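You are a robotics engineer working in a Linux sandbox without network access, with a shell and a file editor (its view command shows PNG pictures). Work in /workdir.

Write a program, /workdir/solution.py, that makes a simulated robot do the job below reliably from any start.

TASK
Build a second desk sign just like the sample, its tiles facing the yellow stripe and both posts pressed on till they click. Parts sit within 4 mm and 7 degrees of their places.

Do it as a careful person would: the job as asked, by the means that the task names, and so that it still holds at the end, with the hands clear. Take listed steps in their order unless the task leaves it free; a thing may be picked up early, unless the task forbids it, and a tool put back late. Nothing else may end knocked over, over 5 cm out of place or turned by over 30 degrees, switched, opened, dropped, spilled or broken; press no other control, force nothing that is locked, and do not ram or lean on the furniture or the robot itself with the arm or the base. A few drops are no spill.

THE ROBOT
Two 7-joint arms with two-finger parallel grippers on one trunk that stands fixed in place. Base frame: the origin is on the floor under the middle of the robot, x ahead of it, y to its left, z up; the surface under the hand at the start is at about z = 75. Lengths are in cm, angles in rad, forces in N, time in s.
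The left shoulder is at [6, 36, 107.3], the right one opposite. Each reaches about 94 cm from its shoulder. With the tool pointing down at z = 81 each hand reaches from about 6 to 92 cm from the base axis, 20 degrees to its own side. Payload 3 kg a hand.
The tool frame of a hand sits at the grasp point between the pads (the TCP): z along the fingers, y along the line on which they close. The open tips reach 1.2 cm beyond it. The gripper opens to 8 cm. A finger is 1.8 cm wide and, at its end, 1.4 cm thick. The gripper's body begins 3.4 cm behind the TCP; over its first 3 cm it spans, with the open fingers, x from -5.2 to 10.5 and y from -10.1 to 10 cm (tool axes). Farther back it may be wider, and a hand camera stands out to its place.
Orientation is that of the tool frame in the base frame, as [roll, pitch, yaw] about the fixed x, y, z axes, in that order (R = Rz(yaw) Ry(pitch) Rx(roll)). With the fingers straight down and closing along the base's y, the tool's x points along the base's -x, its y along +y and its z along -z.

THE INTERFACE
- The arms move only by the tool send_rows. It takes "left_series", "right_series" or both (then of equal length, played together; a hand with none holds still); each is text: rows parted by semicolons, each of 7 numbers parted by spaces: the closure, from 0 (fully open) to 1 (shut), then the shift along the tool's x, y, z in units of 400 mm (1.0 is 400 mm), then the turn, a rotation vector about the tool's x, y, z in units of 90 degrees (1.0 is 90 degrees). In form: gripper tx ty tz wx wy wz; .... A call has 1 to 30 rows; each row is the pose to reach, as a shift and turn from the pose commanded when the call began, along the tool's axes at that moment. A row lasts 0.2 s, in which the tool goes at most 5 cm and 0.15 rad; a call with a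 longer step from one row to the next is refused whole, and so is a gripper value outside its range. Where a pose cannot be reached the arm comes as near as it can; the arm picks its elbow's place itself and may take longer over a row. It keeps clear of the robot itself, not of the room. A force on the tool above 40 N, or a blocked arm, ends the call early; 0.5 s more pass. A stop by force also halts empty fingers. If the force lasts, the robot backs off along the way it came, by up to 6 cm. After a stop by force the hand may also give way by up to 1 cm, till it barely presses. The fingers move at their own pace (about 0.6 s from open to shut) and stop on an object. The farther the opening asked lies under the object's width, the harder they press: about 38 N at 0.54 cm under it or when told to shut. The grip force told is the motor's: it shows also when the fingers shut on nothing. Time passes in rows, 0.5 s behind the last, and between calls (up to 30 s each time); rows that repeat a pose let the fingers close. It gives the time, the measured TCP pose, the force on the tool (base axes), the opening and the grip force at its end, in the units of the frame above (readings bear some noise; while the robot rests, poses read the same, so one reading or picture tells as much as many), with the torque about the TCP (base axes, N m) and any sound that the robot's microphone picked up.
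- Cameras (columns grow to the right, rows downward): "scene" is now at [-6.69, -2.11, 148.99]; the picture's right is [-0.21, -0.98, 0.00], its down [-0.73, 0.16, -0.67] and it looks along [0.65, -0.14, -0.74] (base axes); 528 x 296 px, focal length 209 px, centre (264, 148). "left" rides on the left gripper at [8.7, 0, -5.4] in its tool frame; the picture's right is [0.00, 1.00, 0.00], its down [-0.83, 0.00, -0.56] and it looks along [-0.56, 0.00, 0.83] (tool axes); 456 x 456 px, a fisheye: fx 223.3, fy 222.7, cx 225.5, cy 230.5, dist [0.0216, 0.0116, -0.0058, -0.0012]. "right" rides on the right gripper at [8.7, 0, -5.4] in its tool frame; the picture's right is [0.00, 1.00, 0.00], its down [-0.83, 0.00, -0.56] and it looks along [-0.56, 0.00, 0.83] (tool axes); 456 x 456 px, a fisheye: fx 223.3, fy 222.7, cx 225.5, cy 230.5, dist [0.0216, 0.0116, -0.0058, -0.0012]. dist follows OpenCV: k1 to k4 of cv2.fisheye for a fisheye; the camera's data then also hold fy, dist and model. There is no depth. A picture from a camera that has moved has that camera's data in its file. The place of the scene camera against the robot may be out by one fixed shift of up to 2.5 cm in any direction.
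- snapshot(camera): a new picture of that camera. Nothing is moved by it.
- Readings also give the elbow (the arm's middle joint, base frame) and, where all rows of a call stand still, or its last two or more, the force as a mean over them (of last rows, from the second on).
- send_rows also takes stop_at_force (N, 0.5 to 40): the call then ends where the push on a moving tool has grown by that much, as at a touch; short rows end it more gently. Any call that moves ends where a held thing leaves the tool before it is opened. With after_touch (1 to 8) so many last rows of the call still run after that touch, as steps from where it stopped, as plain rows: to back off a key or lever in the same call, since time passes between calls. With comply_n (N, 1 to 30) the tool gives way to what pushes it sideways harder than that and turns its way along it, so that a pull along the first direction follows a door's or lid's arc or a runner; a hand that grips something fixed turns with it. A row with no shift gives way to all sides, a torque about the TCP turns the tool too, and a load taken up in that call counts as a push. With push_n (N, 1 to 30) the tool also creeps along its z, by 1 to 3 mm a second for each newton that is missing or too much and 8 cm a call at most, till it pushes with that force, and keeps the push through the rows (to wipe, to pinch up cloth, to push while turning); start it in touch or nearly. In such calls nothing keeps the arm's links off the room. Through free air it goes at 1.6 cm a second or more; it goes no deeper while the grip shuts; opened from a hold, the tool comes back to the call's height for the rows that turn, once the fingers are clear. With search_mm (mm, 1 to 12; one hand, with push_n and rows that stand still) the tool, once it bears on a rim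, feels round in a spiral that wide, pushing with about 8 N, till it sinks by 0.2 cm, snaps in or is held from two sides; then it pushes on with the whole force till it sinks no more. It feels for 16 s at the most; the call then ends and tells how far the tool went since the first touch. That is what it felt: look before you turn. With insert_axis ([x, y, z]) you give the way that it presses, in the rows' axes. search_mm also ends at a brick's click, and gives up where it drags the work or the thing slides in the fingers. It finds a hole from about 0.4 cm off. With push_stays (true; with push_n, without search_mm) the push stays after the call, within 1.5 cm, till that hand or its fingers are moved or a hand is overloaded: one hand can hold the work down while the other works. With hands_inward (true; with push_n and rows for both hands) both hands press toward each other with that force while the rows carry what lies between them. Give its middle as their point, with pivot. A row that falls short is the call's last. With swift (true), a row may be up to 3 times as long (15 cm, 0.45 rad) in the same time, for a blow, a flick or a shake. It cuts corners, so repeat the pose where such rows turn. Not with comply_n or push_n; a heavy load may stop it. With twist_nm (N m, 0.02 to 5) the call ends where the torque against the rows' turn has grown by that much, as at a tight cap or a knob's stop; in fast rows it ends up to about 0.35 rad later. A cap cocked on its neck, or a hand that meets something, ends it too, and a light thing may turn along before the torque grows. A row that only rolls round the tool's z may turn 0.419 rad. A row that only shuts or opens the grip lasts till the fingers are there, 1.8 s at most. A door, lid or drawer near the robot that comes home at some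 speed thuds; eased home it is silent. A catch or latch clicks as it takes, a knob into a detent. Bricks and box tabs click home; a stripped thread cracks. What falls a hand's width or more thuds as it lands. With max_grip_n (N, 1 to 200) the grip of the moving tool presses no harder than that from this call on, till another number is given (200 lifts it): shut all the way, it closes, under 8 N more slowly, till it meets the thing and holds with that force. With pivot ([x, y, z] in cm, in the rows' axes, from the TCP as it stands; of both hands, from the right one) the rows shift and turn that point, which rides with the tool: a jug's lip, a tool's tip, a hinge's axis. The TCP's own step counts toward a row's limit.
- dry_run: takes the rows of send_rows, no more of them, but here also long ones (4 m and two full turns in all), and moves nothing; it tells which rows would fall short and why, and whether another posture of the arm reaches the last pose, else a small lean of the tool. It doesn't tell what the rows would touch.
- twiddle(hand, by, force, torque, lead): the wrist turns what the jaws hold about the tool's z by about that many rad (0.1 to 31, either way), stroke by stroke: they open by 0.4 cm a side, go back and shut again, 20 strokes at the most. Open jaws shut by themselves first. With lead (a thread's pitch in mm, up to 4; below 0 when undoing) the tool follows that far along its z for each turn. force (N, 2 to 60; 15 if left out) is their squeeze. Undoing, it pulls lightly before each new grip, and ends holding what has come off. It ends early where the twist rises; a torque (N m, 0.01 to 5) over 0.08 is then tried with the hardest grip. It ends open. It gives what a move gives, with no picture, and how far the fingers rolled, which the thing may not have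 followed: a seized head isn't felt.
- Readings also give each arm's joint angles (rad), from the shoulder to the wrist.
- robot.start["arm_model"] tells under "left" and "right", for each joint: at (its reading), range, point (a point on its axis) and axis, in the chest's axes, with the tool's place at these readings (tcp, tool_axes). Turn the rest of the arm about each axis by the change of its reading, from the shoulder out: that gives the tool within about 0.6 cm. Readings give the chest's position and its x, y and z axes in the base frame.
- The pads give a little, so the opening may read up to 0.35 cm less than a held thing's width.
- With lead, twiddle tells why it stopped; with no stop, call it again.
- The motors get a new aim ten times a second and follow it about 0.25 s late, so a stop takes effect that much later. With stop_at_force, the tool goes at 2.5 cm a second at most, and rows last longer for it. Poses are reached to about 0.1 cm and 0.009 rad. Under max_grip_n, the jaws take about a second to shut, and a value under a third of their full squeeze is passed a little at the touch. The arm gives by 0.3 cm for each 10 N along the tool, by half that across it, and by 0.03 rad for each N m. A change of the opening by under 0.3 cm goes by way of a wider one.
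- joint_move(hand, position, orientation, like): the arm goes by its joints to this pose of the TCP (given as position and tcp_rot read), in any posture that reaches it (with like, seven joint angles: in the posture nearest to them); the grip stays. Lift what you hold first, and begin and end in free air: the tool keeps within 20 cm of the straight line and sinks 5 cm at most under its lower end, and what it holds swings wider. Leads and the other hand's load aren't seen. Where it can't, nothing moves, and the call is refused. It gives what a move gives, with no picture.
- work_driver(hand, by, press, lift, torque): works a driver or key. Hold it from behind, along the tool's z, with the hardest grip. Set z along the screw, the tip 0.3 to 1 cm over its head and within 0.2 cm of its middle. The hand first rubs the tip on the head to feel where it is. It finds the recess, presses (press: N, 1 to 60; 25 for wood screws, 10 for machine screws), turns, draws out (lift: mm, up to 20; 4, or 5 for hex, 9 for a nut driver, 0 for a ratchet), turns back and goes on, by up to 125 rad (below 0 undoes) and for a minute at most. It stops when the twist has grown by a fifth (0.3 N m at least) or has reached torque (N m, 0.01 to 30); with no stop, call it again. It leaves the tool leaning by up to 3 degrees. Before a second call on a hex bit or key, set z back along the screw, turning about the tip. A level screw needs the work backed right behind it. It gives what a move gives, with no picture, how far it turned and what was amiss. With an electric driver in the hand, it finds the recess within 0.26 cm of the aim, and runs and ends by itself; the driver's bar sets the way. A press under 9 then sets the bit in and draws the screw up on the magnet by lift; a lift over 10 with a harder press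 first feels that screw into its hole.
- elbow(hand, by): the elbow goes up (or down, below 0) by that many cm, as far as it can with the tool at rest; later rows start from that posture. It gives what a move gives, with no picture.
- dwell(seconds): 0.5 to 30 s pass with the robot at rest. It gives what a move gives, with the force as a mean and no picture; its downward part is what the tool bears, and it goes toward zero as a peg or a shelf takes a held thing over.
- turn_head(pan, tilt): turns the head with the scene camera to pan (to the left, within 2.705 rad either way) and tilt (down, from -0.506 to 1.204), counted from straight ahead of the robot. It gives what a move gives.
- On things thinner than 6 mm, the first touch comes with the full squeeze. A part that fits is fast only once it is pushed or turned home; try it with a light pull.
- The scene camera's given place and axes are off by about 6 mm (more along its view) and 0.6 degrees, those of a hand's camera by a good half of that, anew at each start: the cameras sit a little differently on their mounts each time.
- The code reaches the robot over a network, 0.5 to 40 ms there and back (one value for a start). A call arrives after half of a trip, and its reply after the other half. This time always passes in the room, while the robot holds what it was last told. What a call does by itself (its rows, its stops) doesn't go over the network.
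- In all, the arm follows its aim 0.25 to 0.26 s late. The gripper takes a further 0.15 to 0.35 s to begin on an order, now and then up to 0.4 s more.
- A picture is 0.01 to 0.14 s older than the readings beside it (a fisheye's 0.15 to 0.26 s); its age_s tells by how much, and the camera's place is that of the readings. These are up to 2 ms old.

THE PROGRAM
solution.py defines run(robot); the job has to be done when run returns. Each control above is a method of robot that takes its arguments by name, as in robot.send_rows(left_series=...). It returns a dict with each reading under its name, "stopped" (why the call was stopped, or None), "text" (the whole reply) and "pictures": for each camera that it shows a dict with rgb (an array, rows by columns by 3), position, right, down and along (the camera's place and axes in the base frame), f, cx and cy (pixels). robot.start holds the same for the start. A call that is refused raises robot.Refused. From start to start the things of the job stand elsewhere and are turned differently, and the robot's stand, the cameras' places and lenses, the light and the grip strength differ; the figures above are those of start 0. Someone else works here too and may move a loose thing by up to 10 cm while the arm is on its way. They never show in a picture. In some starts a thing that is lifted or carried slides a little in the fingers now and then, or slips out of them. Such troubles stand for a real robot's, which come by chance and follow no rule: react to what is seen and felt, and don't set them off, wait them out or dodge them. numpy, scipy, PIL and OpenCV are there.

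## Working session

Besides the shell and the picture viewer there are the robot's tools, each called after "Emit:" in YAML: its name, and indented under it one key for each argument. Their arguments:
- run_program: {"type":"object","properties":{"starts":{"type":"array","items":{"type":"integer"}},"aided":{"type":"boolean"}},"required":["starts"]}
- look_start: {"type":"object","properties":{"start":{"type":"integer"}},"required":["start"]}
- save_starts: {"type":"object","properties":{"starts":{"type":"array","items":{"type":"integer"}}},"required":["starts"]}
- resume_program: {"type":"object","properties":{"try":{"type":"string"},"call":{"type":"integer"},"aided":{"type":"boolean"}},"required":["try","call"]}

Start 0 reads:
time_s: 0.0
left_position: [60.21, 23.91, 102.32]
left_tcp_rot: [3.141, 0.0, -3.142]
left_contact_force: [0.2, 0.1, 0.8]
left_ft_torque: [0.05, 0.0, 0.01]
left_opening: 8.0
left_finger_force: 0.1
left_joint angles: [0.129, 0.073, 0.091, 2.108, -0.009, 0.962, 0.225]
left_elbow: [16.33, 33.95, 138.08]
right_position: [51.19, -27.81, 99.3]
right_tcp_rot: [-3.142, 0.0, 3.141]
right_contact_force: [0.3, 0.3, 0.3]
right_ft_torque: [0.01, 0.0, 0.0]
right_opening: 7.99
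right_finger_force: 0.0
right_joint angles: [0.099, -0.157, 0.08, 2.466, 0.017, 0.831, 0.168]
right_elbow: [8.97, -35.02, 139.76]
chest position: [0.01, 0.0, 107.3]
chest axes: [[1.0, -0.0002, 0.0], [0.0002, 1.0, 0.0], [0.0, 0.0, 1.0]]
head pan, tilt: [-0.215, 0.838]
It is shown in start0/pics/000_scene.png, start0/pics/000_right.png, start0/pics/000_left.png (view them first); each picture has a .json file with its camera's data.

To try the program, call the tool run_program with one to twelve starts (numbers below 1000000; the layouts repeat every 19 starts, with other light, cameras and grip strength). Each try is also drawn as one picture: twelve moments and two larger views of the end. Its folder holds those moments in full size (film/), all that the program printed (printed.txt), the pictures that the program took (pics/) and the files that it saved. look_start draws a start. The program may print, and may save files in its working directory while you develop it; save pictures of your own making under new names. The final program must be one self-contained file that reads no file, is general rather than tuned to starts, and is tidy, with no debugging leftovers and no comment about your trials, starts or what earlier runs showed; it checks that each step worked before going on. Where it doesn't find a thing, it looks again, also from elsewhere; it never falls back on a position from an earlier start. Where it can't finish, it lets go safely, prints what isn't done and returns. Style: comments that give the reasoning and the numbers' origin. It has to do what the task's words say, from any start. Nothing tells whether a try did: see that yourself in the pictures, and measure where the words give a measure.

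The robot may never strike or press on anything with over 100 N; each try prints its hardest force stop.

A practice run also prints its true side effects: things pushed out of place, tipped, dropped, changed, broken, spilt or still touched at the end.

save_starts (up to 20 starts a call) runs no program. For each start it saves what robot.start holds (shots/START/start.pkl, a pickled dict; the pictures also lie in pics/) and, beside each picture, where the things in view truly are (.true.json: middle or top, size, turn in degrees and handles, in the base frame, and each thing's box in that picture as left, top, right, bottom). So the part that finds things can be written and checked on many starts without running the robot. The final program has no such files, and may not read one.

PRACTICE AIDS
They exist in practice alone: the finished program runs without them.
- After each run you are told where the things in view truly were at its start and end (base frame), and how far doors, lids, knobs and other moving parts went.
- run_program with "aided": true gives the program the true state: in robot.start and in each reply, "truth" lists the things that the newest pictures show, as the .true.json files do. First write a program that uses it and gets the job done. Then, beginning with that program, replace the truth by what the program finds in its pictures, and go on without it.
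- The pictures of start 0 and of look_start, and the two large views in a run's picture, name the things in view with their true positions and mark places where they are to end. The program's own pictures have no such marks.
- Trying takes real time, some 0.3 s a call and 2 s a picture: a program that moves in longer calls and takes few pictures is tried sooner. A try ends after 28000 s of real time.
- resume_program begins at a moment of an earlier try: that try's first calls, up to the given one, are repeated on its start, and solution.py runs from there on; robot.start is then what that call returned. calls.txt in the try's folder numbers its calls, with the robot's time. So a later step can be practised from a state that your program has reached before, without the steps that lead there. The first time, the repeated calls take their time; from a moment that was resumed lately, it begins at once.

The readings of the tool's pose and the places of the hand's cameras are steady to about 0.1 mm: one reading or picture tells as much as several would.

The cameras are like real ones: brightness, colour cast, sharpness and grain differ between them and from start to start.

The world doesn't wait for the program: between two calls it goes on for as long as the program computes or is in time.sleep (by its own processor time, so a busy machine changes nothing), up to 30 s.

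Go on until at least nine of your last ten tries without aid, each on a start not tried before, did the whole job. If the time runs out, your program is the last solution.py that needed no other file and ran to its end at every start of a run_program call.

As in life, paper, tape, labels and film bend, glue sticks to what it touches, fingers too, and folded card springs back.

```bash
cd /workdir; ls -laR . | head -50; for f in start0/pics/*.json; do echo $f; cat $f; echo; done; nproc; free -g; python3 -c "import cv2, scipy, numpy; print(cv2.__version__, scipy.__version__, numpy.__version__)"; pip list 2>/dev/null
```

```text
.:
total 16
drwxr-xr-x  4 agent agent 4096 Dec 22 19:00 .
drwxr-xr-x 22 root  root  4096 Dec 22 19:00 ..
drwxr-xr-x  2 agent agent 4096 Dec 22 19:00 pics
drwxr-xr-x  3 agent agent 4096 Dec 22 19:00 start0

./pics:
total 8
drwxr-xr-x 2 agent agent 4096 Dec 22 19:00 .
drwxr-xr-x 4 agent agent 4096 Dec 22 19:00 ..

./start0:
total 12
drwxr-xr-x 3 agent agent 4096 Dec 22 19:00 .
drwxr-xr-x 4 agent agent 4096 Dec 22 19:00 ..
drwxr-xr-x 2 agent agent 4096 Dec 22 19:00 pics

./start0/pics:
total 720
drwxr-xr-x 2 agent agent   4096 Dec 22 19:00 .
drwxr-xr-x 3 agent agent   4096 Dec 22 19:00 ..
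-rw-r--r-- 1 agent agent    267 Jan  1  1970 000_left.json
-rw-r--r-- 1 agent agent 252191 Jan  1  1970 000_left.png
-rw-r--r-- 1 agent agent    269 Jan  1  1970 000_right.json
-rw-r--r-- 1 agent agent 253219 Jan  1  1970 000_right.png
-rw-r--r-- 1 agent agent    195 Jan  1  1970 000_scene.json
-rw-r--r-- 1 agent agent 208350 Jan  1  1970 000_scene.png
start0/pics/000_left.json
{"position": [51.46, 23.96, 107.62], "right": [0.0006, 1.0, 0.0], "down": [0.8268, -0.0005, 0.5625], "along": [0.5625, -0.0003, -0.8268], "f": 223.3, "cx": 225.5, "cy": 230.5, "fy": 222.7, "dist": [0.0216, 0.0116, -0.0058, -0.0012], "model": "fisheye", "age_s": 0.24}
start0/pics/000_right.json
{"position": [42.61, -27.78, 104.74], "right": [0.0004, 1.0, 0.0], "down": [0.8268, -0.0004, 0.5626], "along": [0.5626, -0.0002, -0.8268], "f": 223.3, "cx": 225.5, "cy": 230.5, "fy": 222.7, "dist": [0.0216, 0.0116, -0.0058, -0.0012], "model": "fisheye", "age_s": 0.197}
start0/pics/000_scene.json
{"position": [-6.69, -2.11, 148.99], "right": [-0.2124, -0.9772, 0.0], "down": [-0.7267, 0.158, -0.6685], "along": [0.6532, -0.142, -0.7437], "f": 208.6, "cx": 264.0, "cy": 148.0, "age_s": 0.044}
2
               total        used        free      shared  buff/cache   available
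Mem:               3           0           3           0           0           3
Swap:              0           0           0
4.12.0 1.16.1 2.3.5
```

View /workdir/start0/pics/000_scene.png

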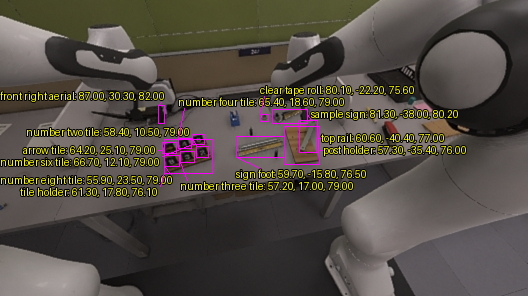

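View /workdir/start0/pics/000_right.png

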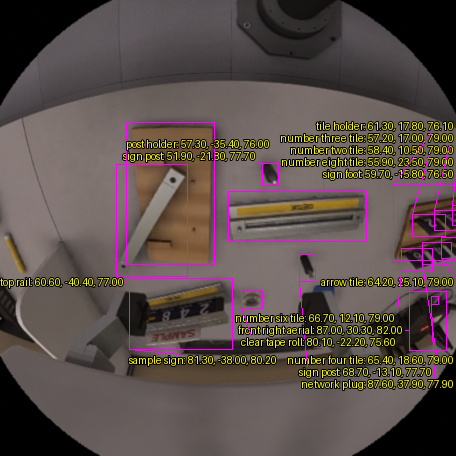

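View /workdir/start0/pics/000_left.png

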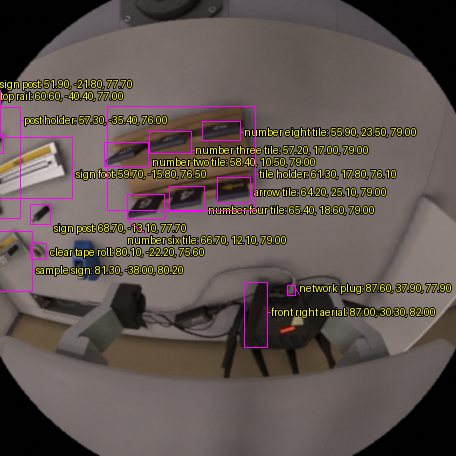

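Emit:
save_starts:
  starts: [0,1,2,3,4,5,6,7,8,9,10,11,12,13,14,15,16,17,18]

```text
shots/0: start.pkl, pics/000_scene.true.json, pics/000_right.true.json, pics/000_left.true.json
shots/1: start.pkl, pics/000_scene.true.json, pics/000_right.true.json, pics/000_left.true.json
shots/2: start.pkl, pics/000_scene.true.json, pics/000_right.true.json, pics/000_left.true.json
shots/3: start.pkl, pics/000_scene.true.json, pics/000_right.true.json, pics/000_left.true.json
shots/4: start.pkl, pics/000_scene.true.json, pics/000_right.true.json, pics/000_left.true.json
shots/5: start.pkl, pics/000_scene.true.json, pics/000_right.true.json, pics/000_left.true.json
shots/6: start.pkl, pics/000_scene.true.json, pics/000_right.true.json, pics/000_left.true.json
shots/7: start.pkl, pics/000_scene.true.json, pics/000_right.true.json, pics/000_left.true.json
shots/8: start.pkl, pics/000_scene.true.json, pics/000_right.true.json, pics/000_left.true.json
shots/9: start.pkl, pics/000_scene.true.json, pics/000_right.true.json, pics/000_left.true.json
shots/10: start.pkl, pics/000_scene.true.json, pics/000_right.true.json, pics/000_left.true.json
shots/11: start.pkl, pics/000_scene.true.json, pics/000_right.true.json, pics/000_left.true.json
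shots/12: start.pkl, pics/000_scene.true.json, pics/000_right.true.json, pics/000_left.true.json
shots/13: start.pkl, pics/000_scene.true.json, pics/000_right.true.json, pics/000_left.true.json
shots/14: start.pkl, pics/000_scene.true.json, pics/000_right.true.json, pics/000_left.true.json
shots/15: start.pkl, pics/000_scene.true.json, pics/000_right.true.json, pics/000_left.true.json
shots/16: start.pkl, pics/000_scene.true.json, pics/000_right.true.json, pics/000_left.true.json
shots/17: start.pkl, pics/000_scene.true.json, pics/000_right.true.json, pics/000_left.true.json
shots/18: start.pkl, pics/000_scene.true.json, pics/000_right.true.json, pics/000_left.true.json
```

```bash
cd /workdir; ls shots/0 shots/0/pics; cat shots/0/pics/000_right.true.json; echo; cat shots/0/pics/000_scene.true.json; echo; python3 -c "
import pickle
d=pickle.load(open('shots/0/start.pkl','rb'))
for k,v in d.items():
    if k=='pictures':
        for c,p in v.items(): print(c,{a:(b if a!='rgb' else b.shape) for a,b in p.items()})
    else: print(k,':',v)
"
```

```text
shots/0:
pics
start.pkl

shots/0/pics:
000_left.json
000_left.png
000_left.true.json
000_right.json
000_right.png
000_right.true.json
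000_scene.json
000_scene.png
000_scene.true.json
{"time_s": 0.0, "things": [{"name": "sign foot", "centre": [59.7, -15.8, 76.5], "size": [22.4, 6.4, 3.0], "yaw": -84.0, "tilt": 0, "foot_top_z": [75.0, 78.0], "box": [228, 191, 366, 241]}, {"name": "number eight tile", "centre": [55.9, 23.5, 79.0], "size": [4.4, 0.8, 5.6], "yaw": -79.0, "tilt": 0, "foot_top_z": [76.2, 81.8], "box": [452, 205, 480, 225]}, {"name": "number two tile", "centre": [58.4, 10.5, 79.0], "size": [4.4, 0.8, 5.6], "yaw": -79.0, "tilt": 0, "foot_top_z": [76.2, 81.8], "box": [412, 214, 445, 236]}, {"name": "arrow tile", "centre": [64.2, 25.1, 79.0], "size": [4.4, 0.8, 5.6], "yaw": -79.0, "tilt": 0, "foot_top_z": [76.2, 81.8], "box": [441, 237, 467, 258]}, {"name": "number four tile", "centre": [65.4, 18.6, 79.0], "size": [4.4, 0.8, 5.6], "yaw": -79.0, "tilt": 0, "foot_top_z": [76.2, 81.8], "box": [422, 242, 451, 264]}, {"name": "top rail", "centre": [60.6, -40.4, 77.0], "size": [22.4, 2.2, 1.6], "yaw": 144.0, "tilt": 0, "foot_top_z": [76.2, 77.8], "box": [116, 164, 187, 276]}, {"name": "sign post", "centre": [68.7, -13.1, 77.7], "size": [1.6, 1.6, 5.5], "yaw": -90.0, "tilt": 0, "foot_top_z": [75.0, 80.5], "box": [299, 254, 315, 281]}, {"name": "sign post", "centre": [51.9, -21.8, 77.7], "size": [1.6, 1.6, 5.5], "yaw": 152.0, "tilt": 0, "foot_top_z": [75.0, 80.5], "box": [262, 163, 278, 185]}, {"name": "number three tile", "centre": [57.2, 17.0, 79.0], "size": [4.4, 0.8, 5.6], "yaw": -79.0, "tilt": 0, "foot_top_z": [76.2, 81.8], "box": [434, 210, 465, 230]}, {"name": "post holder", "centre": [57.3, -35.4, 76.0], "size": [11.0, 23.0, 2.0], "yaw": -94.0, "tilt": 0, "foot_top_z": [75.0, 77.0], "box": [126, 122, 214, 264]}, {"name": "number six tile", "centre": [66.7, 12.1, 79.0], "size": [4.4, 0.8, 5.6], "yaw":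 -79.0, "tilt": 0, "foot_top_z": [76.2, 81.8], "box": [401, 248, 432, 271]}, {"name": "tile holder", "centre": [61.3, 17.8, 76.1], "size": [19.6, 13.2, 2.2], "yaw": -79.0, "tilt": 0, "foot_top_z": [75.0, 77.2], "box": [393, 185, 470, 260]}, {"name": "front right aerial", "centre": [87.0, 30.3, 82.0], "handles": [[87.2, 29.1, 86.0]], "moves": "turns", "axis": [-0.99, 0.16, 0.0], "pivot": [87.0, 31.6, 77.6], "now": -16.2, "shut_open": [0.0, -75.0], "box": [409, 291, 446, 350]}, {"name": "clear tape roll", "centre": [80.1, -22.2, 75.6], "size": [4.2, 4.2, 1.2], "yaw": -90.0, "tilt": 0, "foot_top_z": [75.0, 76.2], "box": [241, 291, 262, 308]}, {"name": "sample sign", "centre": [81.3, -38.0, 80.2], "size": [22.4, 6.4, 10.4], "yaw": -69.0, "tilt": 0, "foot_top_z": [75.0, 85.4], "box": [129, 278, 232, 349]}, {"name": "network plug", "centre": [87.6, 37.9, 77.9], "size": [1.4, 1.1, 3.0], "yaw": -99.0, "tilt": 90, "foot_top_z": [77.3, 78.4], "box": [431, 296, 438, 304]}]}
{"time_s": 0.0, "things": [{"name": "sign foot", "centre": [59.7, -15.8, 76.5], "size": [22.4, 6.4, 3.0], "yaw": -84.0, "tilt": 0, "foot_top_z": [75.0, 78.0], "box": [236, 136, 284, 157]}, {"name": "number eight tile", "centre": [55.9, 23.5, 79.0], "size": [4.4, 0.8, 5.6], "yaw": -79.0, "tilt": 0, "foot_top_z": [76.2, 81.8], "box": [164, 155, 179, 166]}, {"name": "number two tile", "centre": [58.4, 10.5, 79.0], "size": [4.4, 0.8, 5.6], "yaw": -79.0, "tilt": 0, "foot_top_z": [76.2, 81.8], "box": [196, 146, 208, 157]}, {"name": "arrow tile", "centre": [64.2, 25.1, 79.0], "size": [4.4, 0.8, 5.6], "yaw": -79.0, "tilt": 0, "foot_top_z": [76.2, 81.8], "box": [162, 142, 176, 153]}, {"name": "number four tile", "centre": [65.4, 18.6, 79.0], "size": [4.4, 0.8, 5.6], "yaw": -79.0, "tilt": 0, "foot_top_z": [76.2, 81.8], "box":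 [178, 138, 191, 148]}, {"name": "top rail", "centre": [60.6, -40.4, 77.0], "size": [22.4, 2.2, 1.6], "yaw": 144.0, "tilt": 0, "foot_top_z": [76.2, 77.8], "box": [299, 120, 317, 152]}, {"name": "sign post", "centre": [68.7, -13.1, 77.7], "size": [1.6, 1.6, 5.5], "yaw": -90.0, "tilt": 0, "foot_top_z": [75.0, 80.5]}, {"name": "sign post", "centre": [51.9, -21.8, 77.7], "size": [1.6, 1.6, 5.5], "yaw": 152.0, "tilt": 0, "foot_top_z": [75.0, 80.5]}, {"name": "number three tile", "centre": [57.2, 17.0, 79.0], "size": [4.4, 0.8, 5.6], "yaw": -79.0, "tilt": 0, "foot_top_z": [76.2, 81.8], "box": [180, 151, 194, 162]}, {"name": "post holder", "centre": [57.3, -35.4, 76.0], "size": [11.0, 23.0, 2.0], "yaw": -94.0, "tilt": 0, "foot_top_z": [75.0, 77.0], "box": [284, 126, 319, 164]}, {"name": "number six tile", "centre": [66.7, 12.1, 79.0], "size": [4.4, 0.8, 5.6], "yaw": -79.0, "tilt": 0, "foot_top_z": [76.2, 81.8], "box": [192, 134, 204, 144]}, {"name": "tile holder", "centre": [61.3, 17.8, 76.1], "size": [19.6, 13.2, 2.2], "yaw": -79.0, "tilt": 0, "foot_top_z": [75.0, 77.2], "box": [164, 139, 212, 173]}, {"name": "front right aerial", "centre": [87.0, 30.3, 82.0], "handles": [[87.2, 29.1, 86.0]], "moves": "turns", "axis": [-0.99, 0.16, 0.0], "pivot": [87.0, 31.6, 77.6], "now": -16.2, "shut_open": [0.0, -75.0], "box": [158, 105, 164, 123]}, {"name": "clear tape roll", "centre": [80.1, -22.2, 75.6], "size": [4.2, 4.2, 1.2], "yaw": -90.0, "tilt": 0, "foot_top_z": [75.0, 76.2], "box": [260, 114, 268, 121]}, {"name": "sample sign", "centre": [81.3, -38.0, 80.2], "size": [22.4, 6.4, 10.4], "yaw": -69.0, "tilt": 0, "foot_top_z": [75.0, 85.4], "box": [272, 109, 307, 123]}, {"name": "network plug", "centre": [87.6, 37.9, 77.9], "size": [1.4, 1.1, 3.0], "yaw": -99.0, "tilt": 90, "foot_top_z":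 [77.3, 78.4]}]}
stopped : None
text : time_s: 0.0
left_position: [60.21, 23.91, 102.32]
left_tcp_rot: [3.141, 0.0, -3.142]
left_contact_force: [0.2, 0.1, 0.8]
left_ft_torque: [0.05, 0.0, 0.01]
left_opening: 8.0
left_finger_force: 0.1
left_joint angles: [0.129, 0.073, 0.091, 2.108, -0.009, 0.962, 0.225]
left_elbow: [16.33, 33.95, 138.08]
right_position: [51.19, -27.81, 99.3]
right_tcp_rot: [-3.142, 0.0, 3.141]
right_contact_force: [0.3, 0.3, 0.3]
right_ft_torque: [0.01, 0.0, 0.0]
right_opening: 7.99
right_finger_force: 0.0
right_joint angles: [0.099, -0.157, 0.08, 2.466, 0.017, 0.831, 0.168]
right_elbow: [8.97, -35.02, 139.76]
chest position: [0.01, 0.0, 107.3]
chest axes: [[1.0, -0.0002, 0.0], [0.0002, 1.0, 0.0], [0.0, 0.0, 1.0]]
head pan, tilt: [-0.215, 0.838]
time_s : 0.0
left_position : [60.21, 23.91, 102.32]
left_tcp_rot : [3.141, 0.0, -3.142]
left_contact_force : [0.2, 0.1, 0.8]
left_ft_torque : [0.05, 0.0, 0.01]
left_opening : 8.0
left_finger_force : 0.1
left_joint angles : [0.129, 0.073, 0.091, 2.108, -0.009, 0.962, 0.225]
left_elbow : [16.33, 33.95, 138.08]
right_position : [51.19, -27.81, 99.3]
right_tcp_rot : [-3.142, 0.0, 3.141]
right_contact_force : [0.3, 0.3, 0.3]
right_ft_torque : [0.01, 0.0, 0.0]
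right_opening : 7.99
right_finger_force : 0.0
right_joint angles : [0.099, -0.157, 0.08, 2.466, 0.017, 0.831, 0.168]
right_elbow : [8.97, -35.02, 139.76]
chest position : [0.01, 0.0, 107.3]
chest axes : [[1.0, -0.0002, 0.0], [0.0002, 1.0, 0.0], [0.0, 0.0, 1.0]]
head pan, tilt : [-0.215, 0.838]
scene {'position': array([ -6.69,  -2.11, 148.99]), 'right': array([-0.2124, -0.9772,  0.    ]), 'down': array([-0.7267,  0.158 , -0.6685]), 'along': array([ 0.6532, -0.142 , -0.7437]), 'f': 208.6, 'cx': 264.0, 'cy': 148.0, 'age_s': 0.044, 'rgb': (296, 528, 3)}
right {'position': array([ 42.61, -27.78, 104.74]), 'right': array([4.e-04, 1.e+00, 0.e+00]), 'down': array([ 8.268e-01, -4.000e-04,  5.626e-01]), 'along': array([ 5.626e-01, -2.000e-04, -8.268e-01]), 'f': 223.3, 'cx': 225.5, 'cy': 230.5, 'fy': 222.7, 'dist': array([ 0.0216,  0.0116, -0.0058, -0.0012]), 'model': 'fisheye', 'age_s': 0.197, 'rgb': (456, 456, 3)}
left {'position': array([ 51.46,  23.96, 107.62]), 'right': array([6.e-04, 1.e+00, 0.e+00]), 'down': array([ 8.268e-01, -5.000e-04,  5.625e-01]), 'along': array([ 5.625e-01, -3.000e-04, -8.268e-01]), 'f': 223.3, 'cx': 225.5, 'cy': 230.5, 'fy': 222.7, 'dist': array([ 0.0216,  0.0116, -0.0058, -0.0012]), 'model': 'fisheye', 'age_s': 0.24, 'rgb': (456, 456, 3)}
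arm_model : {'left': {'at': [0.12898, 0.07278, 0.09163, 2.10801, -0.0082, 0.96115, 0.2248], 'range': [[-2.86234, 2.86234], [-1.72788, 1.72788], [-2.86234, 2.86234], [0.10472, 3.03687], [-2.86234, 2.86234], [-0.57596, 3.12414], [-3.64774, 2.07694]], 'point': [[6.0, 36.0, 0.0], [6.0, 36.0, 0.0], [8.28, 35.7, 31.52], [16.31, 33.9, 30.92], [51.62, 25.89, 15.7], [51.62, 25.89, 15.7], [60.19, 23.93, 5.0]], 'axis': [[0.0, 0.0, -1.0], [0.1286, 0.9917, 0.0], [-0.0721, 0.0093, -0.9974], [0.2185, 0.9758, -0.0066], [-0.7992, 0.1829, 0.5726], [0.2231, 0.9748, 0.0], [0.0, 0.0, 1.0]], 'slides': [False, False, False, False, False, False, False], 'tcp': [60.19, 23.93, -5.0], 'tool_axes': [[-1.0, 0.0002, 0.0], [0.0002, 1.0, 0.0], [0.0, 0.0, -1.0]]}, 'right': {'at': [0.09896, -0.15673, 0.08029, 2.46685, 0.01693, 0.8313, 0.16703], 'range': [[-2.86234, 2.86234], [-1.72788, 1.72788], [-2.86234, 2.86234], [0.10472, 3.03687], [-2.86234, 2.86234], [-0.57596, 3.12414], [-3.64774, 2.07694]], 'point': [[6.0, -36.0, 0.0], [6.0, -36.0, 0.0], [1.09, -36.49, 31.21], [9.11, -35.03, 32.5], [42.54, -29.25, 12.7], [42.54, -29.25, 12.7], [51.22, -27.79, 2.0]], 'axis': [[0.0, 0.0, 1.0], [-0.0988, 0.9951, 0.0], [-0.1553, -0.0154, 0.9878], [-0.1774, 0.9841, -0.0125], [0.7284, 0.1227, -0.6741], [-0.1661, 0.9861, 0.0], [-0.0002, 0.0, -1.0]], 'slides': [False, False, False, False, False, False, False], 'tcp': [51.22, -27.79, -8.0], 'tool_axes': [[-1.0, 0.0002, 0.0002], [0.0002, 1.0, 0.0], [-0.0002, 0.0, -1.0]]}}
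```

```bash
cd /workdir; mkdir -p dev; cat > dev/ls_truth.py <<'E'
import json,pickle,glob
for s in range(19):
    th={}
    for c in ['scene','right','left']:
        for t in json.load(open(f'shots/{s}/pics/000_{c}.true.json'))['things']:
            th[(t['name'],tuple(t['centre']))]=t
    d=pickle.load(open(f'shots/{s}/start.pkl','rb'))
    print('==',s,d['left_position'],d['left_tcp_rot'],d['right_position'],d['right_tcp_rot'],d['chest position'],d['head pan, tilt'])
    for k in sorted(th):
        t=th[k]
        print('   ',t['name'],t['centre'],t.get('size'),t.get('yaw'),t.get('tilt'))
E
python3 dev/ls_truth.py
python3 -c "
from PIL import Image
for s in [0]:
  for c in ['right','left']:
    Image.open(f'shots/{s}/pics/000_{c}.png').resize((1368,1368),Image.LANCZOS).save(f'pics/v_{c}.png')
"
```

```text
== 0 [60.21, 23.91, 102.32] [3.141, 0.0, -3.142] [51.19, -27.81, 99.3] [-3.142, 0.0, 3.141] [0.01, 0.0, 107.3] [-0.215, 0.838]
    arrow tile [64.2, 25.1, 79.0] [4.4, 0.8, 5.6] -79.0 0
    clear tape roll [80.1, -22.2, 75.6] [4.2, 4.2, 1.2] -90.0 0
    front right aerial [87.0, 30.3, 82.0] None None None
    network plug [87.6, 37.9, 77.9] [1.4, 1.1, 3.0] -99.0 90
    number eight tile [55.9, 23.5, 79.0] [4.4, 0.8, 5.6] -79.0 0
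    number four tile [65.4, 18.6, 79.0] [4.4, 0.8, 5.6] -79.0 0
    number six tile [66.7, 12.1, 79.0] [4.4, 0.8, 5.6] -79.0 0
    number three tile [57.2, 17.0, 79.0] [4.4, 0.8, 5.6] -79.0 0
    number two tile [58.4, 10.5, 79.0] [4.4, 0.8, 5.6] -79.0 0
    post holder [57.3, -35.4, 76.0] [11.0, 23.0, 2.0] -94.0 0
    sample sign [81.3, -38.0, 80.2] [22.4, 6.4, 10.4] -69.0 0
    sign foot [59.7, -15.8, 76.5] [22.4, 6.4, 3.0] -84.0 0
    sign post [51.9, -21.8, 77.7] [1.6, 1.6, 5.5] 152.0 0
    sign post [68.7, -13.1, 77.7] [1.6, 1.6, 5.5] -90.0 0
    tile holder [61.3, 17.8, 76.1] [19.6, 13.2, 2.2] -79.0 0
    top rail [60.6, -40.4, 77.0] [22.4, 2.2, 1.6] 144.0 0Traceback (most recent call last):
  File "/workdir/dev/ls_truth.py", line 8, in <module>
    print('==',s,d['left_position'],d['left_tcp_rot'],d['right_position'],d['right_tcp_rot'],d['chest position'],d['head pan, tilt'])
                                                                                                                 ~^^^^^^^^^^^^^^^^^^
KeyError: 'head pan, tilt'
```

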